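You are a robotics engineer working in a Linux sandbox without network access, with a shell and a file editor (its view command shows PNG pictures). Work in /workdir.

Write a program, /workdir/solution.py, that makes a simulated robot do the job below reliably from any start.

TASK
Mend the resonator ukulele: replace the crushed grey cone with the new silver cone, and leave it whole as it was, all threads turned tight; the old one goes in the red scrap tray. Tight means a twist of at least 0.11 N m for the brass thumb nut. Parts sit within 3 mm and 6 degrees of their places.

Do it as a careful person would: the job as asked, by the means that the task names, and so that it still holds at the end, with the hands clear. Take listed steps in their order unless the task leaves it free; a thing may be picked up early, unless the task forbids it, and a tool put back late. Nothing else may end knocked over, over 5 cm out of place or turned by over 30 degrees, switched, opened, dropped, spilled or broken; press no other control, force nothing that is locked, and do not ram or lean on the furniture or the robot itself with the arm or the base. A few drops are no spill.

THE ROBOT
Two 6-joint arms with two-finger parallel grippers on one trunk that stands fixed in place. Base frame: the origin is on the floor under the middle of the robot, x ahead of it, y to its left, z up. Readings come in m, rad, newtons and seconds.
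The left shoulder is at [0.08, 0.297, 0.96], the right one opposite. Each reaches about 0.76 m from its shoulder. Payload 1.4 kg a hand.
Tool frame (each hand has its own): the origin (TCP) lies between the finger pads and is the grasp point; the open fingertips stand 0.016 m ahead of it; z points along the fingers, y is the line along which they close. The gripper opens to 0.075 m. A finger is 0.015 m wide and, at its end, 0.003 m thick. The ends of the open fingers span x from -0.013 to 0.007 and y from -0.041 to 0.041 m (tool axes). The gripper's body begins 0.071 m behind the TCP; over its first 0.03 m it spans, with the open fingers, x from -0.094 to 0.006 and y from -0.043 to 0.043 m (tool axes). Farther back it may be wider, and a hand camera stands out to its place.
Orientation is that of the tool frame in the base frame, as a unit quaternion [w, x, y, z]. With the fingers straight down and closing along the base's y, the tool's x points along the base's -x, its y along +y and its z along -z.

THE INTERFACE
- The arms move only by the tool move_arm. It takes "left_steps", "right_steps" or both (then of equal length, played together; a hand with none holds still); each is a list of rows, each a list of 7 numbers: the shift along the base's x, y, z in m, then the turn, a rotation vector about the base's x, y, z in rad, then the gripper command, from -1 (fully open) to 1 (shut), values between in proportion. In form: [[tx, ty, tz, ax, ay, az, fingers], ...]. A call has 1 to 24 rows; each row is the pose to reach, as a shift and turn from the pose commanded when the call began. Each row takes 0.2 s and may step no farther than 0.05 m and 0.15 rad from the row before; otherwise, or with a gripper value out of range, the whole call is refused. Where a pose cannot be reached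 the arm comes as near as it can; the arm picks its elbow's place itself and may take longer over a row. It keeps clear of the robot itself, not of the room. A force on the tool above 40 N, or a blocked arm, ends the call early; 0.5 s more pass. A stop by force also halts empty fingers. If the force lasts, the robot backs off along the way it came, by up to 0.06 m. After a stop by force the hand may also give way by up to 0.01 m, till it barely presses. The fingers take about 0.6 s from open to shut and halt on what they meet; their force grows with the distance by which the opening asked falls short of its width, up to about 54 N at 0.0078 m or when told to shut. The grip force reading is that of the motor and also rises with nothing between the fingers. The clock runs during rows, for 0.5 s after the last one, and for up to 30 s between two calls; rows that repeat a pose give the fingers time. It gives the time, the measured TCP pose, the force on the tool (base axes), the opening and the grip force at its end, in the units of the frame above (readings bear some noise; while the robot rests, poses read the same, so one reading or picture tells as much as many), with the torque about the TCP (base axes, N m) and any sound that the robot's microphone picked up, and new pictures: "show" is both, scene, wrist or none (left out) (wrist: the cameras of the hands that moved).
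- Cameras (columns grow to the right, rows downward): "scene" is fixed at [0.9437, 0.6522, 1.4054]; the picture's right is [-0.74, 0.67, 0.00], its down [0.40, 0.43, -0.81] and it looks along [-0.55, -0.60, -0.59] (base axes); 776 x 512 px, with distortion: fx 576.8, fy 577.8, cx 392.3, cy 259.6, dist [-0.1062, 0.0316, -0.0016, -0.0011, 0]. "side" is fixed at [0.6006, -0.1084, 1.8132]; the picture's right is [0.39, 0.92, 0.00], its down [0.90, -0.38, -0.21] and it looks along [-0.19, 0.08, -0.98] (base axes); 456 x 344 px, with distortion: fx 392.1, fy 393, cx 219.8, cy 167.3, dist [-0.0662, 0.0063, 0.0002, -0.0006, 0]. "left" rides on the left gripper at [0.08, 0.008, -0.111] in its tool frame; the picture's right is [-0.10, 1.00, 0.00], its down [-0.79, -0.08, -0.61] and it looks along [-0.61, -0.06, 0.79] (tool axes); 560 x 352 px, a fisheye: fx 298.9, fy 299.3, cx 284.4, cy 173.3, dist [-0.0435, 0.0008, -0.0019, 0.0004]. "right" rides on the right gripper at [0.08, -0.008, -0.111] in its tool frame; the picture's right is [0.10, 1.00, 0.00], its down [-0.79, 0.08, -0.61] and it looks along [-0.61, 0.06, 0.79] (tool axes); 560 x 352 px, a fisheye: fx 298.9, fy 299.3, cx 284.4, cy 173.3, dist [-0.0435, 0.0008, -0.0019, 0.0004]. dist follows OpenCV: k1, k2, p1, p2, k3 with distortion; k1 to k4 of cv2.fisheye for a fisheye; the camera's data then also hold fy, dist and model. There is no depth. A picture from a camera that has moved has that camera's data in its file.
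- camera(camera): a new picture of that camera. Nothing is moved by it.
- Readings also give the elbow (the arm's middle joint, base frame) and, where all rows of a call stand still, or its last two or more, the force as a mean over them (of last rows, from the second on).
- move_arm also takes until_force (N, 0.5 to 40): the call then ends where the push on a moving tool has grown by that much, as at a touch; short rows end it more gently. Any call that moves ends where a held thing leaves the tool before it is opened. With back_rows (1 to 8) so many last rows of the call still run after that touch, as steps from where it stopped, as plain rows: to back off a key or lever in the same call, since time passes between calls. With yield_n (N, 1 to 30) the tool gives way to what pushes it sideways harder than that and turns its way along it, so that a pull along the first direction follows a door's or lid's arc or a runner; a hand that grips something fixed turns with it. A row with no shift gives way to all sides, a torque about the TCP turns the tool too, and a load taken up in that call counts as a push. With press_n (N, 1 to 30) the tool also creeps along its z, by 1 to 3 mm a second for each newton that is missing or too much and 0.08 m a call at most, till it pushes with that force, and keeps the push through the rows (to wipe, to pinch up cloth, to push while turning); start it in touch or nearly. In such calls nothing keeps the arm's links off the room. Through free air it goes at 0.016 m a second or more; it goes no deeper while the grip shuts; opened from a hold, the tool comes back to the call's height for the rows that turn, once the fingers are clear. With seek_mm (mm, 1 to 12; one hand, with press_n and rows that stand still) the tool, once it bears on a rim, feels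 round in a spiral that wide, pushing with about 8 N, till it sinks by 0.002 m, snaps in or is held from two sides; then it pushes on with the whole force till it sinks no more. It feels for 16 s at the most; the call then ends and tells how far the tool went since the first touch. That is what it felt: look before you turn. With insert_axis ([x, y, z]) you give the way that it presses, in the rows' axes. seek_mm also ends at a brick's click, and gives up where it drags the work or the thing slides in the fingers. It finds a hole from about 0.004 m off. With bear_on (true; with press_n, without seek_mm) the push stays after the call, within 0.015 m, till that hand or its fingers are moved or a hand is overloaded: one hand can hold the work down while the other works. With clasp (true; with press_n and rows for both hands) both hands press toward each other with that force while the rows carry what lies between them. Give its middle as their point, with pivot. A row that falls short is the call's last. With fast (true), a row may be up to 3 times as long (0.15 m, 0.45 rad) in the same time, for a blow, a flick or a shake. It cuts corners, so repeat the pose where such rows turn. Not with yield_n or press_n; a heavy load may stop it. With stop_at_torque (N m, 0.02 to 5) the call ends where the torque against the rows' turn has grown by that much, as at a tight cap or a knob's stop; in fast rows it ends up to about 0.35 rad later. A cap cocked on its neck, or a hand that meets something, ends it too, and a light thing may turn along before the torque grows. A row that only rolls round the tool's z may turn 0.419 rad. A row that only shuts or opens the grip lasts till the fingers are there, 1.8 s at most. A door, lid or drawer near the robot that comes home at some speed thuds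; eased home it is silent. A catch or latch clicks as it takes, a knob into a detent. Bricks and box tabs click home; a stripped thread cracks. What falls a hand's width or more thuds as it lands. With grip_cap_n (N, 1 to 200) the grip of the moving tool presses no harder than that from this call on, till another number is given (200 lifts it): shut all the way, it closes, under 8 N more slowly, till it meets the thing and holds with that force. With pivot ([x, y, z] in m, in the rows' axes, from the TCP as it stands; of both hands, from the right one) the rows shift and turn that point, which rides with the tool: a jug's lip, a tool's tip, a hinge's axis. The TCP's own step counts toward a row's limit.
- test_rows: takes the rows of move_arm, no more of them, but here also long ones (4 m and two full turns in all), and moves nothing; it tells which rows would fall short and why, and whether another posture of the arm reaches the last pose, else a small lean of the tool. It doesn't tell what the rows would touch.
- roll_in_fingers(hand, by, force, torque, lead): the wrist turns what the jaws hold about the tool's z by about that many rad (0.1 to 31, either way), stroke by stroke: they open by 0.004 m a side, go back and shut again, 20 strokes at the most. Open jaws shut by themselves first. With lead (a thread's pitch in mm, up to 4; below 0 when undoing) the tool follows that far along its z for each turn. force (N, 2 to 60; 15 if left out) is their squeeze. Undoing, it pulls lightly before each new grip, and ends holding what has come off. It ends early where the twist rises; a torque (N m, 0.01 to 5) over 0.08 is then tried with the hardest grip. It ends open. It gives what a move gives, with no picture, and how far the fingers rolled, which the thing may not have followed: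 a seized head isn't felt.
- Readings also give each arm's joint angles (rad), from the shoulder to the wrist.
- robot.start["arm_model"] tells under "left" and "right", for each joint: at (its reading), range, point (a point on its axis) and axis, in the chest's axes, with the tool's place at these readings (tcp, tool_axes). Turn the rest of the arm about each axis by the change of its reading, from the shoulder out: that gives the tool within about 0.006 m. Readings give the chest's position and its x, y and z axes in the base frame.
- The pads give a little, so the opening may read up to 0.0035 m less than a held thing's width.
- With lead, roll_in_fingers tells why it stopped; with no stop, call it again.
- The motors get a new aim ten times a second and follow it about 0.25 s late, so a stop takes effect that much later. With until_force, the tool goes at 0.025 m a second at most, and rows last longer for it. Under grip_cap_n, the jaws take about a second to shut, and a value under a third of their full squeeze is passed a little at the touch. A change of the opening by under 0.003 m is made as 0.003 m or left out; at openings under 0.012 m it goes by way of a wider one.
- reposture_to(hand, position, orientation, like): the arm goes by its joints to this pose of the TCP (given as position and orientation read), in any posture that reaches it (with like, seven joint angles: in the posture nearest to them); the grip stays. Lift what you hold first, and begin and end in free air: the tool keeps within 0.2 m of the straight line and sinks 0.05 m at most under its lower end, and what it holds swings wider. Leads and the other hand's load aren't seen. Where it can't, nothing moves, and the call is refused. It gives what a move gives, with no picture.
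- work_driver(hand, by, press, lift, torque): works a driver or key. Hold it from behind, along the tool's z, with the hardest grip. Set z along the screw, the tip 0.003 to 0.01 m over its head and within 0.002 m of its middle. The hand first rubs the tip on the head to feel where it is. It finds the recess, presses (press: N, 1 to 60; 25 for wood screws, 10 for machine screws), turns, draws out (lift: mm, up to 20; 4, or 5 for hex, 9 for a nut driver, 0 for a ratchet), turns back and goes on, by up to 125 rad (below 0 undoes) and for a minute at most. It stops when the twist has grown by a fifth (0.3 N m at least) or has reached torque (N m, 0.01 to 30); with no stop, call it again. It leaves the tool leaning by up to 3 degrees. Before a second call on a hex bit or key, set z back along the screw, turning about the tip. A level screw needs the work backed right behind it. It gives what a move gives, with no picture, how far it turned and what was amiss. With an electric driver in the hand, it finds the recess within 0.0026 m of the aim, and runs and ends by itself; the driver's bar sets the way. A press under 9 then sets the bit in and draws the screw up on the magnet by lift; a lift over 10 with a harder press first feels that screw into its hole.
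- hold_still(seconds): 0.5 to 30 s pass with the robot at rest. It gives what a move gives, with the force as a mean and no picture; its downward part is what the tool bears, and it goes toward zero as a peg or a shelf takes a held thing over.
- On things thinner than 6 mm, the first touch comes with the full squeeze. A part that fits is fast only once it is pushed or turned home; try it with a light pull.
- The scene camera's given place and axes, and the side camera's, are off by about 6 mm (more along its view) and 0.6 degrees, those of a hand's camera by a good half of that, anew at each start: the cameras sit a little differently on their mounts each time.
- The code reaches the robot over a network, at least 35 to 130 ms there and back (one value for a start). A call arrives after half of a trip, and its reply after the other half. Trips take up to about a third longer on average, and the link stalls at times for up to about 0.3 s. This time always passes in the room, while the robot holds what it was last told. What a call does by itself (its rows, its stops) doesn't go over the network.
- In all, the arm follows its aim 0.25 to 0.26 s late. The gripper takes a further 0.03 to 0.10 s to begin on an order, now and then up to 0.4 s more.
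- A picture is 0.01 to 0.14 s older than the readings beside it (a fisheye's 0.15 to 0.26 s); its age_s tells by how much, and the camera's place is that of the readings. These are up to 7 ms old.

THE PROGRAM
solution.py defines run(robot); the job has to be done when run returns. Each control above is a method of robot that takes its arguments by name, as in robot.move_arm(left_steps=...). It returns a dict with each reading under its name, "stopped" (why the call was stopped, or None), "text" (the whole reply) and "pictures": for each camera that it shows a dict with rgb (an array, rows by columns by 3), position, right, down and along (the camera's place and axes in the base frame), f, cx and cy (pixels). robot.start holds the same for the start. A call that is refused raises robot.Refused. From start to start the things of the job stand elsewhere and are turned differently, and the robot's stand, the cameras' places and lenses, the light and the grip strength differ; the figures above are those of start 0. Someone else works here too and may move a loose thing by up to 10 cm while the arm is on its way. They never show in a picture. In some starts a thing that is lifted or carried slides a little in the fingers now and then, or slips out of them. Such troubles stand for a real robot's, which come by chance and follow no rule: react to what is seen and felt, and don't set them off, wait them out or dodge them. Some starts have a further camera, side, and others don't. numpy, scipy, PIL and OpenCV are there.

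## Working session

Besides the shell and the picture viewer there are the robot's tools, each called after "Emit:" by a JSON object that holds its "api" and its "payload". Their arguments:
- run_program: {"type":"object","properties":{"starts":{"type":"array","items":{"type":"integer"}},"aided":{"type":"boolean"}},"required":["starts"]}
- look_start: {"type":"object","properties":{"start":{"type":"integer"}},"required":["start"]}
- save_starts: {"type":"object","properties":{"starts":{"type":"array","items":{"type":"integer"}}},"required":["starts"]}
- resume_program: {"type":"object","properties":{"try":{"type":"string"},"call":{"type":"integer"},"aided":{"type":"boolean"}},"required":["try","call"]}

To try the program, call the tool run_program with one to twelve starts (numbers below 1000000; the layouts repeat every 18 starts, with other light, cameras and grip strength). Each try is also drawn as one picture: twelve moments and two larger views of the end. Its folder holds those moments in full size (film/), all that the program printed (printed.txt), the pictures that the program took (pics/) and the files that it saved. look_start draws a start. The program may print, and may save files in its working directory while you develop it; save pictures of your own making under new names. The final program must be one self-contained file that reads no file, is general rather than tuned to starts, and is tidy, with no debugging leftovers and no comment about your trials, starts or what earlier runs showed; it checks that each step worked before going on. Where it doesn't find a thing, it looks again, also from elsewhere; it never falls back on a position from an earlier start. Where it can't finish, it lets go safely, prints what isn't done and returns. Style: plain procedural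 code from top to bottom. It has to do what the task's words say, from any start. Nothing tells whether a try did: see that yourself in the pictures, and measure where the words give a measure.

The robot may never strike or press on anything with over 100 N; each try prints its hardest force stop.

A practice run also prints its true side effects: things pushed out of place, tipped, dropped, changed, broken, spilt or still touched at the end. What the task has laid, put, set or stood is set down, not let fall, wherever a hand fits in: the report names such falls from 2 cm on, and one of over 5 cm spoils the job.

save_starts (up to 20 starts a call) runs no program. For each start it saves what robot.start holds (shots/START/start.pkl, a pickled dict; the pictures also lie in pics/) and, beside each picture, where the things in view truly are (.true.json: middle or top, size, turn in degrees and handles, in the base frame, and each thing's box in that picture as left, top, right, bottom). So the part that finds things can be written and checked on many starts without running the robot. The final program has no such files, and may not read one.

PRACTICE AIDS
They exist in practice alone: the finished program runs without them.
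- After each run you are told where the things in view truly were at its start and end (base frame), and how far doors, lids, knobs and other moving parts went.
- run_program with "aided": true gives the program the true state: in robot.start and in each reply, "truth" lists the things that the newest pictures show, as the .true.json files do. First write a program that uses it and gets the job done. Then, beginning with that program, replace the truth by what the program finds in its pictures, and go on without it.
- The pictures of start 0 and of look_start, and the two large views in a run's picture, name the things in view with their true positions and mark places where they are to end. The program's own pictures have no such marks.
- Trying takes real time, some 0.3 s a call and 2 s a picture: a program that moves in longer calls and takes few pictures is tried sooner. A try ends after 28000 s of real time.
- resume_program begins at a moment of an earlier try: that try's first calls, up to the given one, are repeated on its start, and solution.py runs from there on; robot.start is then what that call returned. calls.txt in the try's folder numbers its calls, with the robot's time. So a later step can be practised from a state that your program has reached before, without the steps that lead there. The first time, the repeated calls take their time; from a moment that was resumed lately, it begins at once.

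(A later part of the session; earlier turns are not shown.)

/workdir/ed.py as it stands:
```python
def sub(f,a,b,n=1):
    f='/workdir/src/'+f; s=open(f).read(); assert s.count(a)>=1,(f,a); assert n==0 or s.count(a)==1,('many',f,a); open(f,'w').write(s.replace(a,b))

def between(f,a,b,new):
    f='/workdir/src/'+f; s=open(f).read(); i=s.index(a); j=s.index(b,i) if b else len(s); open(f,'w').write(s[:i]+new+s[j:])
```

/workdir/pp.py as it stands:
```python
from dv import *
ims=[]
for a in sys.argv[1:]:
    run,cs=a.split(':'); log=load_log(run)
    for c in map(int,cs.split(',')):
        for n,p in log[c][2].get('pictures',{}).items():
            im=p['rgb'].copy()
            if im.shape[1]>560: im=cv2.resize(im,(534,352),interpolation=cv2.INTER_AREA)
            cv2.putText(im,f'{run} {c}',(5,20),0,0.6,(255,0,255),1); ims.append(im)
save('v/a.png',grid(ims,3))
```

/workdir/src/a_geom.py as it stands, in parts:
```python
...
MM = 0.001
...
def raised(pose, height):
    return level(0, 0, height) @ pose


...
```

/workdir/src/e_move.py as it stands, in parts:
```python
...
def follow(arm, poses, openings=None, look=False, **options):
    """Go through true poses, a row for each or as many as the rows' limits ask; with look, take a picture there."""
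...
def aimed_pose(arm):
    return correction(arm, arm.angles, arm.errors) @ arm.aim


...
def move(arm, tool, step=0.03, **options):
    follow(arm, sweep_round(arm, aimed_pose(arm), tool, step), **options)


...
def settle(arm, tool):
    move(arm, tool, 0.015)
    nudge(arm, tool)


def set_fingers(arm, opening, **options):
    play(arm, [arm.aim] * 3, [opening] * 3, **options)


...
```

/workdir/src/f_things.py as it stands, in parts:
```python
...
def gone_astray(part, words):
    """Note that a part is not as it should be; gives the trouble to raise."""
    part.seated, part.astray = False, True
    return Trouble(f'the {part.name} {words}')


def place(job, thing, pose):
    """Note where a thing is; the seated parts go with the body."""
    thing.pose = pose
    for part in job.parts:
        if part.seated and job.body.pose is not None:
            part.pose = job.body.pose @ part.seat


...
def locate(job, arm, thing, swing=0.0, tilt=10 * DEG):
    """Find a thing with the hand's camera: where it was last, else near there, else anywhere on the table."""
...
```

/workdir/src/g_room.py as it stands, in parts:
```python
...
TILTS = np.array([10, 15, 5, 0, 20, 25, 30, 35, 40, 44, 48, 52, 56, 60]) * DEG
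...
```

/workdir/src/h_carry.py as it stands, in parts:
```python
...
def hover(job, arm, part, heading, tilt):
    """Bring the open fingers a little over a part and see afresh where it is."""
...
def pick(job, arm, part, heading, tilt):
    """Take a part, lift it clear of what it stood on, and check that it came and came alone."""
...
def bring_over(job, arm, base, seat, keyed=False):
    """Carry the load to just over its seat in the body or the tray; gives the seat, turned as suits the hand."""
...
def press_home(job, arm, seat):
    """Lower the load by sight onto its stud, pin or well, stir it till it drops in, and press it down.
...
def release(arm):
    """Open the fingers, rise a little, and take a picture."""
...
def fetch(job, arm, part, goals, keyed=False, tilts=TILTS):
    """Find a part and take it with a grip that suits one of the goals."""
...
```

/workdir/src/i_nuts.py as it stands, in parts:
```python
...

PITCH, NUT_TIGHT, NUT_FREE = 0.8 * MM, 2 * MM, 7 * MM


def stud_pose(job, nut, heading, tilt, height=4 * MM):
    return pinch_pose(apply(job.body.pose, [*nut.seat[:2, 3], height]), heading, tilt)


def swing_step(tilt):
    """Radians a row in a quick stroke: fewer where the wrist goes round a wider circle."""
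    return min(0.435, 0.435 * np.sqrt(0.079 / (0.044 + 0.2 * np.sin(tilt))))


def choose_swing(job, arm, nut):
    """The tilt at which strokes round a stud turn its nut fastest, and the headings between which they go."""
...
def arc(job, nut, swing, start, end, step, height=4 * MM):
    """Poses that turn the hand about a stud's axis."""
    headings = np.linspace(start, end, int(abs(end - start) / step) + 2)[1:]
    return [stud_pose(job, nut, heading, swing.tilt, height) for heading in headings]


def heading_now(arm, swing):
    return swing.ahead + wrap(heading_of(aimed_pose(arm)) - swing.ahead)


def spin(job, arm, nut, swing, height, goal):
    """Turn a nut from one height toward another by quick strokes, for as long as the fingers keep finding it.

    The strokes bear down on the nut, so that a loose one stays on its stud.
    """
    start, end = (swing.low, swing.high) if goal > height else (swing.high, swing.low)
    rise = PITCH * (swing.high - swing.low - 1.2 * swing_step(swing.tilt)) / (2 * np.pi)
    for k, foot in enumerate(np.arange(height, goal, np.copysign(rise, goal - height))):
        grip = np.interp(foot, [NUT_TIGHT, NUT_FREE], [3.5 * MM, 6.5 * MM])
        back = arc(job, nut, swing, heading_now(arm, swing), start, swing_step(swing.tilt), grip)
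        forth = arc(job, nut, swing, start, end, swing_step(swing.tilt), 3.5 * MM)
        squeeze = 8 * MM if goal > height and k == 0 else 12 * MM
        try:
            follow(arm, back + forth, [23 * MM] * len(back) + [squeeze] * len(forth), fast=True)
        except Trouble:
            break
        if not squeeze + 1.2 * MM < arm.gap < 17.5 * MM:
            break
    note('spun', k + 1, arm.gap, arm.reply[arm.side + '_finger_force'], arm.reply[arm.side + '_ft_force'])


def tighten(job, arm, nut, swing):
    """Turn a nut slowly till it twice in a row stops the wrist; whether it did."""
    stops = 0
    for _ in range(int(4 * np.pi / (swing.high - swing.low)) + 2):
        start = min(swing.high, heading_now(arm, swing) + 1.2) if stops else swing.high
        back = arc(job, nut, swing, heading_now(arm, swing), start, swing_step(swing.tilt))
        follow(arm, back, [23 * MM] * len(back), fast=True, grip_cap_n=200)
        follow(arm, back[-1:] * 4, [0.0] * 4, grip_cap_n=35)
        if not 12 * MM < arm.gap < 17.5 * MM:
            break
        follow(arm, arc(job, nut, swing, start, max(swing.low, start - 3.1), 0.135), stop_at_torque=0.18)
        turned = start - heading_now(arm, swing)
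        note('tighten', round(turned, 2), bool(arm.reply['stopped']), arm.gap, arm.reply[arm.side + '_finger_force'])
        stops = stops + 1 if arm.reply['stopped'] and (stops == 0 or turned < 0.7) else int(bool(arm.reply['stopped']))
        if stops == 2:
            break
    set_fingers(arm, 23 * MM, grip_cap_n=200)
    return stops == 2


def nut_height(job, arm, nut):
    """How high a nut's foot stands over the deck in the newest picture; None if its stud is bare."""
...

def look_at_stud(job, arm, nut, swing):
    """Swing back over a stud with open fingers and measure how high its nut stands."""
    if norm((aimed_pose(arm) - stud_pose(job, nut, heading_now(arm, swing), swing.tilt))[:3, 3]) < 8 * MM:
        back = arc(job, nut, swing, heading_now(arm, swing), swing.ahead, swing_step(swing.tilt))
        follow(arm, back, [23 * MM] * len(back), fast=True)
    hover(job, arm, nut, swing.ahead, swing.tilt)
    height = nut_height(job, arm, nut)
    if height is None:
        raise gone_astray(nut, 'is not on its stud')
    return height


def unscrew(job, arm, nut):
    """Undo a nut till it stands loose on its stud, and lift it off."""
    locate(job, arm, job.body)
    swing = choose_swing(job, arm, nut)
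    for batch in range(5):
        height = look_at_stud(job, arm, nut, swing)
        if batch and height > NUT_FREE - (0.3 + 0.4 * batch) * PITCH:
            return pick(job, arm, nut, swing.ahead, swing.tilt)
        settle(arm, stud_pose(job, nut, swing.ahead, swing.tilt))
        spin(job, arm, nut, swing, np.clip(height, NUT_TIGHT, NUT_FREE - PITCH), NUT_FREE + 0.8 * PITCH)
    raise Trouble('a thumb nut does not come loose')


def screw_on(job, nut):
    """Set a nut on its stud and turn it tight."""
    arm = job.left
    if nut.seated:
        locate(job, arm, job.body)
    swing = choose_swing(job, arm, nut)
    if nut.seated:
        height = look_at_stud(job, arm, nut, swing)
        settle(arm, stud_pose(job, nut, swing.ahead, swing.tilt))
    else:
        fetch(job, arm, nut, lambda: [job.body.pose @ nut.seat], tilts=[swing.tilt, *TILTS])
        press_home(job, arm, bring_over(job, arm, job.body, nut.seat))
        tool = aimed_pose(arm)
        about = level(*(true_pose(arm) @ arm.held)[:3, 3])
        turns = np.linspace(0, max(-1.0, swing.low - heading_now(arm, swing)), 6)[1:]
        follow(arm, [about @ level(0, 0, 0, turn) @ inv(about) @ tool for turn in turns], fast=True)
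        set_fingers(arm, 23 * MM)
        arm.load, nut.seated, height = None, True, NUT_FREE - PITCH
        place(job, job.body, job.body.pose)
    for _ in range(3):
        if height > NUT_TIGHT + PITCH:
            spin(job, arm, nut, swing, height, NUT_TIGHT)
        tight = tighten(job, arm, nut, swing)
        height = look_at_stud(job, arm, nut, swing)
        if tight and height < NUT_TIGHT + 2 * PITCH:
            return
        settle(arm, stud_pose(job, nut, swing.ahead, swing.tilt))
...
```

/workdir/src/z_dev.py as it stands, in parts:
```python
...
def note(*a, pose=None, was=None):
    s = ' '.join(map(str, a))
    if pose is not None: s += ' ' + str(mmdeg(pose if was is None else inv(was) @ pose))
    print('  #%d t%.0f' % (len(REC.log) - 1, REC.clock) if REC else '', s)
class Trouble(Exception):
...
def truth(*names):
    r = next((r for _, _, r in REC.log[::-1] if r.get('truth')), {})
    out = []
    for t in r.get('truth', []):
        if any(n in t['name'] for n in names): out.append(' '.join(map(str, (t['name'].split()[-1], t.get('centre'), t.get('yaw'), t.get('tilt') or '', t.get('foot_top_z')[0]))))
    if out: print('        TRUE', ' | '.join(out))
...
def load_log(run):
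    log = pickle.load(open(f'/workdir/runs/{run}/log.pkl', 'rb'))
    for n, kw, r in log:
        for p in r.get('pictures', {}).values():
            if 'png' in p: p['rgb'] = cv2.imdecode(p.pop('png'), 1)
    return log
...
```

```bash
cd /workdir && f(){ awk -v a=$2 -v b=$3 '{ if (match($0,/#[0-9]+/)) c=substr($0,RSTART+1,RLENGTH-1)+0; if (c>=a && c<=b) print }' runs/$1/notes.txt | grep -v REPLY | cut -c1-${4:-170}; }; echo 40; f 039_start40 148 166; echo 41; f 039_start41 172 186;  echo 44; f 039_start44 318 337; echo 36; f 039_start36 325 342; echo 38; f 039_start38 268 300
```

```text
40
  #150 t465 shut bridge 0.0027 50.3 [ 0.7 -0.2 -0.1  0.1  0.5 -0.1]
        TRUE bridge [0.457, 0.149, 0.827] -98.0 1 0.818
  #151 t467 sight body 0.99 132 [ 0.4  0.   1.2 -0.  -0.3 -0. ]
  #151 t467 lifted [-0.3  0.4 14.3  0.2 -0.1 -0. ]
  #151 t467 held bridge 0.84 38 [ 0.   0.4 -0.9  2.1 -0.  -0. ]
  #153 t471 DROPPED bridge [405.8 272.8 856.9   0.5  -0.6 -88.3]
  #153 t471 raised: dropped
  #153 t471 TROUBLE dropped
  #160 t487 askew bridge 0.68 [(0.6, 0.53, 0.37, 0.78), (0.6, 0.51, 0.35, 0.8)] [439.7 212.6 771.2  54.   11.3  -6.4]
        TRUE bridge [0.439, 0.213, 0.8] -124.0 69 0.77
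  #163 t504 askew bridge 0.61 [(0.6, 0.43, 0.22, 0.79), (0.6, 0.43, 0.21, 0.78)] [427.5 208.6 778.6  45.8  23.6 -17.2]
        TRUE bridge [0.439, 0.213, 0.8] -124.0 69 0.77
  #166 t512 likely bridge 0.62 [455.5 221.  800.    0.    0.   87. ]
  #166 t512 likely bridge 0.41 [688.3 430.  740.    0.    0.  -84. ]
41
  #175 t508 askew bridge 0.72 [(0.7, 0.51, 0.33, 0.82), (0.6, 0.54, 0.37, 0.79)] [513.4 334.1 823.4 -34.4   5.4 -29.7]
        TRUE bridge [0.489, 0.196, 0.801] -112.0 46 0.775
  #178 t524 askew bridge 0.66 [(0.6, 0.49, 0.2, 0.77), (0.5, 0.58, 0.38, 0.77)] [478.3 212.5 794.9  34.3 -29.5  70. ]
        TRUE bridge [0.489, 0.196, 0.801] -112.0 46 0.775
  #181 t532 likely bridge 0.63 [477.5 188.  800.    0.    0.   78. ]
  #184 t546 askew bridge 2.28 [(2.2, 0.48, 0.21, 0.79), (0.9, 0.49, 0.21, 0.78)] [478.8 206.  793.9  40.8 -24.9  73. ]
        TRUE bridge [0.489, 0.196, 0.801] -112.0 46 0.775
  #184 t546 grip left bridge swing 0 tilt 20 spare 1 [358. 408. 740.   0.   0.   0.]
  #185 t554 raised: the arm did not get where it was sent
  #185 t554 TROUBLE the arm did not get where it was sent
44
  #318 t804 held bridge 0.94 46 [-0.   0.   0.  -0.2  0.1 -0. ]
  #318 t804 sight body 0.99 157 [-0.5  0.1  0.4 -0.  -0.   0. ]
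  #318 t804 OFF [1.8, -0.8, 2.2] [-0.4  0.5 -0.3  0.  -0.1 -0.1]
  #319 t805 held bridge 0.92 45 [ 0.  -0.1 -0.2  0.2  0.  -0. ]
  #319 t805 sight body 0.98 155 [ 1.   0.2 -0.8 -0.1 -0.1 -0.1]
  #319 t805 OFF [-0.3, -0.2, 4.9] [-0.4  0.3 -0.6  0.1 -0.1 -0.1]
        TRUE bridge [0.477, 0.178, 0.813] -125.0 2 0.805
        TRUE bridge [0.477, 0.178, 0.813] -126.0  0.805
  #321 t808 sight body 1.0 159 [ 0.9  0.4  1.  -0.  -0.1 -0.1]
  #321 t808 seated bridge 0.97 [ 0.3 -0.6 -0.9  0.5 -0.2  0.1]
STEP 9 put the cover plate back call 321 t 808.3 real 1543
  #321 t808 plan {'rows': 2}
  #321 t808 grip left cover plate swing -20 tilt 10 spare 1 [ 488.   183.3  798.1   -0.1   -0.1 -125.2]
  #322 t811 sight cover plate 0.96 469 [ 1.2  0.  -0.  -0.3 -0.2  0. ]
  #322 t811 grip left cover plate swing -20 tilt 10 spare 1 [ 488.   183.3  798.1   -0.1   -0.1 -125.2]
  #323 t813 sight cover plate 0.95 411 [ 0.   0.6  0.4 -0.4 -0.1 -0.2]
  #326 t816 shut cover plate 0.0196 45.9 [-0.7  0.1 -0.  -0.1  0.1 -0.2]
        TRUE plate [0.283, 0.244, 0.768] -123.0  0.753
  #327 t818 held cover plate 0.93 369 [-0.  -0.   0.3  0.  -0.   0.2]
  #329 t820 DROPPED cover plate [ 292.3  242.5  817.    -0.2    0.  -122.8]
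  #329 t820 raised: dropped
  #329 t820 TROUBLE dropped
  #336 t836 askew cover plate 2.86 [(0.2, 0.3, 0.26, 0.78), (0.2, 0.27, 0.27, 0.78)] [ 291.4  247.5  739.5   -0.3    0.3 -122.5]
        TRUE plate [0.283, 0.244, 0.755] -123.0  0.74
  #336 t836 raised: the cover plate cannot be taken where it is to go
  #336 t836 TROUBLE the cover plate cannot be taken where it is to go
36
  #325 t824 sight bridge 1.0 84 [-0.3  0.2  1.   0.1  0.   0.3]
  #336 t847 sight body 0.99 162 [-0.7 -0.9 -1.5 -0.1 -0.1  0.4]
        TRUE cone [0.512, 0.203, 0.792] -116.0  0.774 | plate [0.388, -0.021, 0.755] -134.0  0.74 | cone [0.473, -0.243, 0.762] -128.0  0.744 | tray [0.479, -0.241, 0.754
  #336 t847 grip left bridge swing 0 tilt 10 spare 1 [512.1 196.9 803.7  -0.2  -0.  -92.3]
  #337 t850 sight bridge 0.99 89 [-0.6 -0.2 -0.5 -0.1  0.1 -0.3]
  #337 t850 grip left bridge swing 0 tilt 10 spare 1 [512.1 196.9 803.7  -0.2  -0.  -92.3]
  #338 t852 sight bridge 0.99 83 [-0.2 -0.1 -0.5  0.1 -0.1  0.6]
  #341 t855 raised: stopped in row 1 (left hand): the force on the tool passed its limit at 40 N (the readings are from after the stop); the commanded pose is now the mea
  #341 t855 TROUBLE stopped in row 1 (left hand): the force on the tool passed its limit at 40 N (the readings are from after the stop); the commanded pose is now the mea
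38
  #268 t708 DROPPED bridge [380.7 411.8 857.7   1.4  -1.2 -67.7]
  #268 t708 raised: dropped
  #268 t708 TROUBLE dropped
  #275 t722 askew bridge 2.91 [(0.9, 0.35, 0.44, 0.75), (0.7, 0.37, 0.41, 0.78)] [361.5 441.1 739.4  -0.4  -1.5 -64.4]
        TRUE bridge [0.36, 0.441, 0.748] -65.0  0.74
  #275 t722 grip left bridge swing 0 tilt 10 spare 1 [318. 488. 740.   0.   0.   0.]
  #276 t732 sight bridge 0.98 81 [ 0.9 -0.1 -1.3 -0.5  1.2 -0.9]
  #279 t735 shut bridge 0.003 56.7 [-0.5  0.1 -0.4 -0.4 -0.4  0. ]
        TRUE bridge [0.359, 0.44, 0.76] -65.0 1 0.751
  #280 t737 held bridge 0.98 47 [-0.   0.5 -0.7  1.5  0.1  0. ]
  #281 t739 raised: stopped in row 7 (left hand): the held thing left the tool; the commanded pose is now the measured one
  #281 t739 TROUBLE stopped in row 7 (left hand): the held thing left the tool; the commanded pose is now the measured one
  #288 t753 askew bridge 2.93 [(2.8, 0.36, 0.44, 0.74), (0.9, 0.35, 0.45, 0.76)] [359.9 440.6 738.9  -0.3   0.9 -64.9]
        TRUE bridge [0.359, 0.44, 0.748] -65.0  0.74
  #288 t753 grip left bridge swing 0 tilt 10 spare 1 [314. 484. 740.   0.   0.   0.]
  #289 t765 sight bridge 0.01 1 [ 0.1 -1.  -0.2  0.1  0.   0. ]
  #289 t765 raised: the bridge is no longer where it was
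  #289 t765 TROUBLE the bridge is no longer where it was
  #296 t780 askew bridge 2.98 [(2.9, 0.34, 0.39, 0.74), (0.9, 0.33, 0.39, 0.76)] [343.5 386.7 738.7  -0.3  -0.6 -63. ]
        TRUE bridge [0.343, 0.386, 0.748] -63.0  0.74
  #296 t780 grip left bridge swing 10 tilt 10 spare 1 [306. 476. 740.   0.   0.   0.]
  #297 t791 sight bridge 0.99 83 [ 2.2 -0.5 -0.8  0.1  0.6 -0.8]
  #300 t794 shut bridge 0.0027 57.1 [-0.7  0.6 -0.6 -0.1 -0.4  0.3]
        TRUE bridge [0.342, 0.386, 0.76] -63.0 1 0.752
```

```bash
cd /workdir && python3 - <<'EOF'
from dv import *
log=load_log('039_start36')
for c in range(337,343):
    n,kw,r=log[c]; t=[(x['centre'],x['tilt']) for x in r.get('truth',[]) if 'bridge' in x['name']]
    row=np.array(kw['left_steps'][-1]); d=(np.array(r['left_position'])-log[c-1][2]['left_position'])*1e3
    print(c,len(kw['left_steps']),'cmd',(row[:3]*1e3).round(1),np.degrees(row[3:6]).round(1),row[6],'moved',d.round(1),np.array(r['left_position']),'F',r['left_ft_force'],r['left_finger_gap'],t)
EOF
f(){ awk -v a=$2 -v b=$3 '{ if (match($0,/#[0-9]+/)) c=substr($0,RSTART+1,RLENGTH-1)+0; if (c>=a && c<=b) print }' runs/$1/notes.txt | grep -v REPLY | cut -c1-${4:-170}; }; f 039_start36 312 324; f 039_start39 96 106; python3 pp.py 039_start36:337,338 039_start40:158,159 039_start41:183,184
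```

```text
337 10 cmd [-101.7  249.2    0.6] [ 0. -0. 37.] -1.0 moved [-102.2  248.2   -1. ] [0.395 0.453 0.886] F [1.7, 0.8, -0.3] 0.075 [([0.419, 0.465, 0.748], 0)]
338 6 cmd [ 22.1  10.5 -96.7] [ 0.   0.1 -0.3] 0.5733333333333333 moved [ 22.9  11.2 -94. ] [0.418 0.464 0.792] F [-0.4, -0.3, 1.6] 0.0162 [([0.419, 0.465, 0.748], 0)]
339 2 cmd [ -0.2   0.3 -25.7] [-0.1 -0.2  0.6] 0.5733333333333333 moved [ -0.3   0.  -25.6] [0.418 0.464 0.766] F [-0.2, -0.5, 0.5] 0.0162 [([0.419, 0.465, 0.748], 0)]
340 2 cmd [-0.1  0.6 -2.4] [ 0.  -0.2  0. ] 0.5733333333333333 moved [-0.4  0.4 -1.9] [0.417 0.465 0.764] F [1.3, -0.3, 6.9] 0.0162 [([0.419, 0.465, 0.748], 0)]
341 3 cmd [0. 0. 0.] [0. 0. 0.] 1.0 moved [1.  0.4 1.7] [0.418 0.465 0.766] F [-0.7, -0.5, 1.4] 0.0039 [([0.42, 0.465, 0.748], 0)]
342 3 cmd [0. 0. 0.] [0. 0. 0.] 0.6293333333333333 moved [ 0.1 -0.2 -0.1] [0.418 0.465 0.766] F [-0.6, 0.2, 0.4] 0.0138 [([0.42, 0.465, 0.748], 0)]
  #314 t800 askew bridge 2.92 [(2.9, 0.4, 0.39, 0.74), (1.0, 0.4, 0.39, 0.75)] [402.8 394.8 737.6  -0.   -1.3 -75.2]
        TRUE bridge [0.401, 0.398, 0.748] -74.0  0.74
  #314 t800 grip left bridge swing -1 tilt 10 spare 1 [422. 460. 740.   0.   0.   0.]
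  #315 t810 sight bridge 0.95 81 [-0.2 -0.9 -0.4 -0.4  0.4 -0.3]
  #318 t813 shut bridge 0.003 53.7 [-0.6  0.7 -0.9 -0.   0.2  0. ]
        TRUE bridge [0.399, 0.4, 0.76] -74.0 1 0.751
  #319 t815 held bridge 0.96 46 [-0.1  0.5 -0.   1.3  0.1 -0.1]
  #322 t820 held bridge 0.96 46 [ 0.1  0.4 -0.4  0.7 -0.1 -0.1]
  #322 t820 spot bridge 125 of 185 green 125
        TRUE bridge [0.419, 0.465, 0.748] -65.0  0.74
  #96 t323 spun 13 0.0148 21.4 [-0.4, -0.5, -0.4]
  #98 t326 sight body 0.92 453 [ 2.1 -0.8  0.8 -0.2 -0.5 -0.1]
  #98 t326 nut height 0.7 31 6.3
        TRUE body [0.456, 0.108, 0.774] -82.0  0.74 | nut [0.379, 0.271, 0.744] 160.0  0.74 | nut [0.528, 0.259, 0.744] -122.0  0.74 | nut [0.394, 0.081, 0.81] 101.0  0.8
  #99 t328 sight body 0.93 460 [ 0.7 -0.5 -0.1 -0.1 -0.4 -0.1]
  #102 t331 shut thumb nut 0.0148 49.7 [ 1.1  0.3  1.5 -0.1 -0.1  0.1]
        TRUE nut [0.379, 0.271, 0.744] 160.0  0.74 | nut [0.528, 0.259, 0.744] -122.0  0.74 | nut [0.396, 0.082, 0.814] 102.0 1 0.809
  #103 t332 sight body 0.91 425 [ 0.   1.4  4.2 -1.2 -0.4 -0.2]
  #103 t332 lifted [  0.3   0.4   0.3   0.7  -1.3 138.3]
  #104 t334 raised: the thumb nut is not free
  #104 t334 TROUBLE the thumb nut is not free
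```

View /workdir/v/a.png

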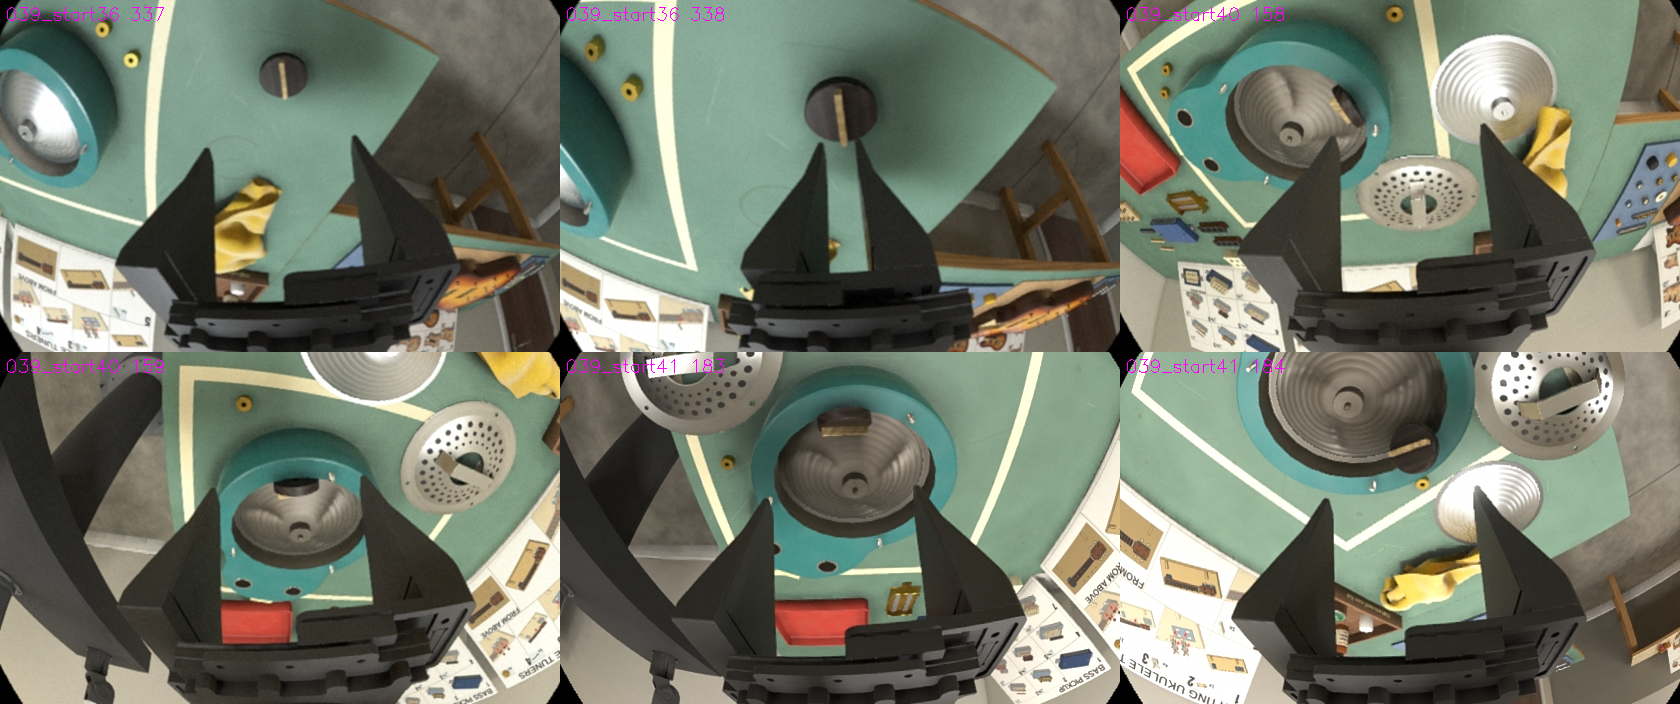

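```bash
cd /workdir && cp -r src src_bak_039 && python3 - <<'EOF'
from ed import *
between('i_nuts.py','def spin(','def tighten(','''def spin(job, arm, nut, swing, rise, loose=False):
    """Turn a nut by strokes till it has risen or sunk by about so much, as long as the fingers keep finding it.

    Strokes on a nut that may be loose are slow and bear down on it, so that it stays on its stud.
    """
    start, end = (swing.low, swing.high) if rise > 0 else (swing.high, swing.low)
    step, grip, opening = (SLOW, 8.5 * MM, 26 * MM) if loose else (swing_step(swing.tilt), 4 * MM, 23 * MM)
    for k in range(int(abs(rise) / PITCH * 2 * np.pi / (swing.high - swing.low)) + 1):
        back = arc(job, nut, swing, heading_now(arm, swing), start, step, grip)
        forth = back[-1:] * 3 * loose + arc(job, nut, swing, start, end, step)
        squeeze = 8 * MM if rise > 0 and k == 0 and not loose else 12 * MM
        try:
            follow(arm, back + forth, [opening] * len(back) + [squeeze] * len(forth), fast=not loose)
        except Trouble:
            break
        if loose: truth('nut')
        if not squeeze + 1.2 * MM < arm.gap < 17.5 * MM:
            break
    note('spun', k + 1, arm.gap, arm.reply[arm.side + '_finger_force'], arm.reply[arm.side + '_ft_force'])


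''')
sub('i_nuts.py',"PITCH, NUT_TIGHT, NUT_FREE = 0.8 * MM, 2 * MM, 7 * MM\n","PITCH, NUT_TIGHT, NUT_FREE = 0.8 * MM, 2 * MM, 7 * MM\nSLOW = 0.135  # radians a row\n")
sub('i_nuts.py',"start - 3.1), 0.135), stop","start - 3.1), SLOW), stop")
between('i_nuts.py','def look_at_stud(','def unscrew(','''def look_at_stud(job, arm, nut, swing):
    """Rise from a stud with open fingers and measure how high its nut stands."""
    if holds_nut := arm.opening < 20 * MM:
        set_fingers(arm, 26 * MM)
    hover(job, arm, nut, swing.ahead, swing.tilt)
    height = nut_height(job, arm, nut)
    if height is None:
        raise gone_astray(nut, 'is not on its stud')
    return height


''')
sub('i_nuts.py','''    if holds_nut := arm.opening < 20 * MM:
        set_fingers(arm, 26 * MM)
''','''    if norm((aimed_pose(arm) - stud_pose(job, nut, heading_now(arm, swing), swing.tilt))[:3, 3]) < 8 * MM:
        set_fingers(arm, 26 * MM)
        move(arm, raised(aimed_pose(arm), 20 * MM))
''')
between('i_nuts.py','def unscrew(',None,'''def unscrew(job, arm, nut):
    """Undo a nut till it stands loose on its stud, and lift it off."""
    locate(job, arm, job.body)
    swing, eased = choose_swing(job, arm, nut), False
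    for batch in range(6):
        left = NUT_FREE - look_at_stud(job, arm, nut, swing)
        if eased and left < (0.3 + 0.3 * batch) * PITCH:
            return pick(job, arm, nut, swing.ahead, swing.tilt)
        settle(arm, stud_pose(job, nut, swing.ahead, swing.tilt))
        eased = left < 3 * PITCH
        spin(job, arm, nut, swing, max(0, left) + 0.7 * PITCH if eased else left - PITCH, loose=eased)
    raise Trouble('a thumb nut does not come loose')


def screw_on(job, nut):
    """Set a nut on its stud and turn it tight."""
    arm = job.left
    if nut.seated:
        locate(job, arm, job.body)
    swing = choose_swing(job, arm, nut)
    if not nut.seated:
        fetch(job, arm, nut, lambda: [job.body.pose @ nut.seat], tilts=[swing.tilt, *TILTS])
        press_home(job, arm, bring_over(job, arm, job.body, nut.seat))
        release(arm)
        nut.seated = True
        place(job, job.body, job.body.pose)
    tight = False
    for _ in range(4):
        height = look_at_stud(job, arm, nut, swing)
        if tight and height < NUT_TIGHT + 2 * PITCH:
            return
        settle(arm, stud_pose(job, nut, swing.ahead, swing.tilt))
        if height > NUT_FREE - 1.5 * PITCH:
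            spin(job, arm, nut, swing, -1.3 * PITCH, loose=True)
        if height > NUT_TIGHT + PITCH:
            spin(job, arm, nut, swing, NUT_TIGHT - height)
        tight = tighten(job, arm, nut, swing)
    raise Trouble('a thumb nut does not turn tight')
''')
EOF
sed -n '/^def hover/,/^def draw/p' src/h_carry.py
```

```text
def hover(job, arm, part, heading, tilt):
    """Bring the open fingers a little over a part and see afresh where it is."""
    arm.opening = part.width + 12 * MM
    tool = level(*part.pose[:3, 2] * 25 * MM) @ grip_pose(part, heading, tilt)
    near = norm((aimed_pose(arm) - tool)[:2, 3]) < 12 * MM
    (move if near else travel)(arm, tool, look=True)
    if not sight(job, arm, job.body if part.seated else part):
        raise Trouble(f'the {part.name} is no longer where it was')


def draw_clear(job, arm):
```

```bash
cd /workdir; ls; wc -l src/*.py; cat src/i_nuts.py
```

```text
V.pkl
__pycache__
anyp.py
build.py
core.py
crop.py
dev.py
dots.pkl
dv.py
e1.py
e2.py
e3.py
e4.py
ed.py
lib0.py
meas.py
mont.py
nt
nutdata.pkl
nutdata.py
pics
pics.py
pp.py
queue.txt
replay.py
runs
shots
slides.py
solution.py
src
src_bak_026
src_bak_033
src_bak_037
src_bak_038
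src_bak_039
start0
summ.py
t1.py
t10.py
t11.py
t12.py
t13.py
t14.py
t15.py
t16.py
t17.py
t2.py
t20.py
t21.py
t22.py
t23.py
t24.py
t25.py
t26.py
t3.py
t30.py
t31.py
t32.py
t33.py
t34.py
t35.py
t36.py
t37.py
t38.py
t4.py
t40.py
t41.py
t42.py
t43.py
t44.py
t45.py
t46.py
t47.py
t48.py
t49.py
t5.py
t50.py
t51.py
t52.py
t53.py
t54.py
t6.py
t7.py
t8.py
t9.py
v
x1.py
x2.py
x3.py
x4.py
x5.py
   92 src/a_geom.py
   94 src/b_parts.py
  144 src/c_vision.py
  125 src/d_arm.py
  123 src/e_move.py
  299 src/f_things.py
  168 src/g_room.py
  256 src/h_carry.py
  154 src/i_nuts.py
  162 src/y_run.py
  105 src/z_dev.py
 1722 total


# ---------------------------------------------------------------- turning the thumb nuts

PITCH, NUT_TIGHT, NUT_FREE = 0.8 * MM, 2 * MM, 7 * MM
SLOW = 0.135  # radians a row


def stud_pose(job, nut, heading, tilt, height=4 * MM):
    return pinch_pose(apply(job.body.pose, [*nut.seat[:2, 3], height]), heading, tilt)


def swing_step(tilt):
    """Radians a row in a quick stroke: fewer where the wrist goes round a wider circle."""
    return min(0.435, 0.435 * np.sqrt(0.079 / (0.044 + 0.2 * np.sin(tilt))))


def choose_swing(job, arm, nut):
    """The tilt at which strokes round a stud turn its nut fastest, and the headings between which they go."""
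    heights, ahead, best = height_map(job, nut), bearing(arm, (job.body.pose @ nut.seat)[:3, 3]), None
    for tilt in np.arange(10, 46, 5) * DEG:
        if not usable(arm, stud_pose(job, nut, ahead, tilt), nut, heights):
            continue
        ends = [ahead, ahead]
        for k, step in enumerate((-4 * DEG, 4 * DEG)):
            while clears(arm, tool := stud_pose(job, nut, ends[k] + step, tilt), 24 * MM, heights) and \
                    in_reach(arm, tool):
                ends[k] += step
        span = ends[1] - ends[0]
        rate = (span - 1.2 * swing_step(tilt)) / (2 * span / swing_step(tilt) + 3) * (1 - tilt / 3)
        if span > 45 * DEG and (best is None or rate > best.rate):
            best = SimpleNamespace(tilt=tilt, ahead=ahead, low=ends[0], high=ends[1], rate=rate)
    if best is None:
        raise Trouble('a stud is out of reach')
    note('swing', round(best.tilt / DEG), round((best.low - ahead) / DEG), round((best.high - ahead) / DEG))
    return best


def arc(job, nut, swing, start, end, step, height=4 * MM):
    """Poses that turn the hand about a stud's axis."""
    headings = np.linspace(start, end, int(abs(end - start) / step) + 2)[1:]
    return [stud_pose(job, nut, heading, swing.tilt, height) for heading in headings]


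def heading_now(arm, swing):
    return swing.ahead + wrap(heading_of(aimed_pose(arm)) - swing.ahead)


def spin(job, arm, nut, swing, rise, loose=False):
    """Turn a nut by strokes till it has risen or sunk by about so much, as long as the fingers keep finding it.

    Strokes on a nut that may be loose are slow and bear down on it, so that it stays on its stud.
    """
    start, end = (swing.low, swing.high) if rise > 0 else (swing.high, swing.low)
    step, grip, opening = (SLOW, 8.5 * MM, 26 * MM) if loose else (swing_step(swing.tilt), 4 * MM, 23 * MM)
    for k in range(int(abs(rise) / PITCH * 2 * np.pi / (swing.high - swing.low)) + 1):
        back = arc(job, nut, swing, heading_now(arm, swing), start, step, grip)
        forth = back[-1:] * 3 * loose + arc(job, nut, swing, start, end, step)
        squeeze = 8 * MM if rise > 0 and k == 0 and not loose else 12 * MM
        try:
            follow(arm, back + forth, [opening] * len(back) + [squeeze] * len(forth), fast=not loose)
        except Trouble:
            break
        if loose: truth('nut')
        if not squeeze + 1.2 * MM < arm.gap < 17.5 * MM:
            break
    note('spun', k + 1, arm.gap, arm.reply[arm.side + '_finger_force'], arm.reply[arm.side + '_ft_force'])


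def tighten(job, arm, nut, swing):
    """Turn a nut slowly till it twice in a row stops the wrist; whether it did."""
    stops = 0
    for _ in range(int(4 * np.pi / (swing.high - swing.low)) + 2):
        start = min(swing.high, heading_now(arm, swing) + 1.2) if stops else swing.high
        back = arc(job, nut, swing, heading_now(arm, swing), start, swing_step(swing.tilt))
        follow(arm, back, [23 * MM] * len(back), fast=True, grip_cap_n=200)
        follow(arm, back[-1:] * 4, [0.0] * 4, grip_cap_n=35)
        if not 12 * MM < arm.gap < 17.5 * MM:
            break
        follow(arm, arc(job, nut, swing, start, max(swing.low, start - 3.1), SLOW), stop_at_torque=0.18)
        turned = start - heading_now(arm, swing)
        note('tighten', round(turned, 2), bool(arm.reply['stopped']), arm.gap, arm.reply[arm.side + '_finger_force'])
        stops = stops + 1 if arm.reply['stopped'] and (stops == 0 or turned < 0.7) else int(bool(arm.reply['stopped']))
        if stops == 2:
            break
    set_fingers(arm, 23 * MM, grip_cap_n=200)
    return stops == 2


def nut_height(job, arm, nut):
    """How high a nut's foot stands over the deck in the newest picture; None if its stud is bare."""
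    view, seat = hand_view(arm), job.body.pose @ nut.seat
    found = max((fit(view, NUT, raised(seat, rise * MM), freedom(0.3, 4, 0.1, 0.01), (4, 3, 2, 2))
                 for rise in (-5, -2.5, 0)), key=lambda found: found.hits)
    height = (inv(job.body.pose) @ found.pose)[2, 3]
    note('nut height', round(found.share, 2), found.hits, round(height / MM, 1))
    truth('nut', 'body')
    if found.share < 0.45 or not -3 * MM < height < NUT_FREE + 2.5 * MM:
        return None
    if nut.bias is None:  # the first picture shows the nut as it is when tight
        nut.bias = np.clip(height - NUT_TIGHT, -1.5 * MM, 1.5 * MM)
    return height - nut.bias


def look_at_stud(job, arm, nut, swing):
    """Rise from a stud with open fingers and measure how high its nut stands."""
    if norm((aimed_pose(arm) - stud_pose(job, nut, heading_now(arm, swing), swing.tilt))[:3, 3]) < 8 * MM:
        set_fingers(arm, 26 * MM)
        move(arm, raised(aimed_pose(arm), 20 * MM))
    hover(job, arm, nut, swing.ahead, swing.tilt)
    height = nut_height(job, arm, nut)
    if height is None:
        raise gone_astray(nut, 'is not on its stud')
    return height


def unscrew(job, arm, nut):
    """Undo a nut till it stands loose on its stud, and lift it off."""
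    locate(job, arm, job.body)
    swing, eased = choose_swing(job, arm, nut), False
    for batch in range(6):
        left = NUT_FREE - look_at_stud(job, arm, nut, swing)
        if eased and left < (0.3 + 0.3 * batch) * PITCH:
            return pick(job, arm, nut, swing.ahead, swing.tilt)
        settle(arm, stud_pose(job, nut, swing.ahead, swing.tilt))
        eased = left < 3 * PITCH
        spin(job, arm, nut, swing, max(0, left) + 0.7 * PITCH if eased else left - PITCH, loose=eased)
    raise Trouble('a thumb nut does not come loose')


def screw_on(job, nut):
    """Set a nut on its stud and turn it tight."""
    arm = job.left
    if nut.seated:
        locate(job, arm, job.body)
    swing = choose_swing(job, arm, nut)
    if not nut.seated:
        fetch(job, arm, nut, lambda: [job.body.pose @ nut.seat], tilts=[swing.tilt, *TILTS])
        press_home(job, arm, bring_over(job, arm, job.body, nut.seat))
        release(arm)
        nut.seated = True
        place(job, job.body, job.body.pose)
    tight = False
    for _ in range(4):
        height = look_at_stud(job, arm, nut, swing)
        if tight and height < NUT_TIGHT + 2 * PITCH:
            return
        settle(arm, stud_pose(job, nut, swing.ahead, swing.tilt))
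        if height > NUT_FREE - 1.5 * PITCH:
            spin(job, arm, nut, swing, -1.3 * PITCH, loose=True)
        if height > NUT_TIGHT + PITCH:
            spin(job, arm, nut, swing, NUT_TIGHT - height)
        tight = tighten(job, arm, nut, swing)
    raise Trouble('a thumb nut does not turn tight')
```

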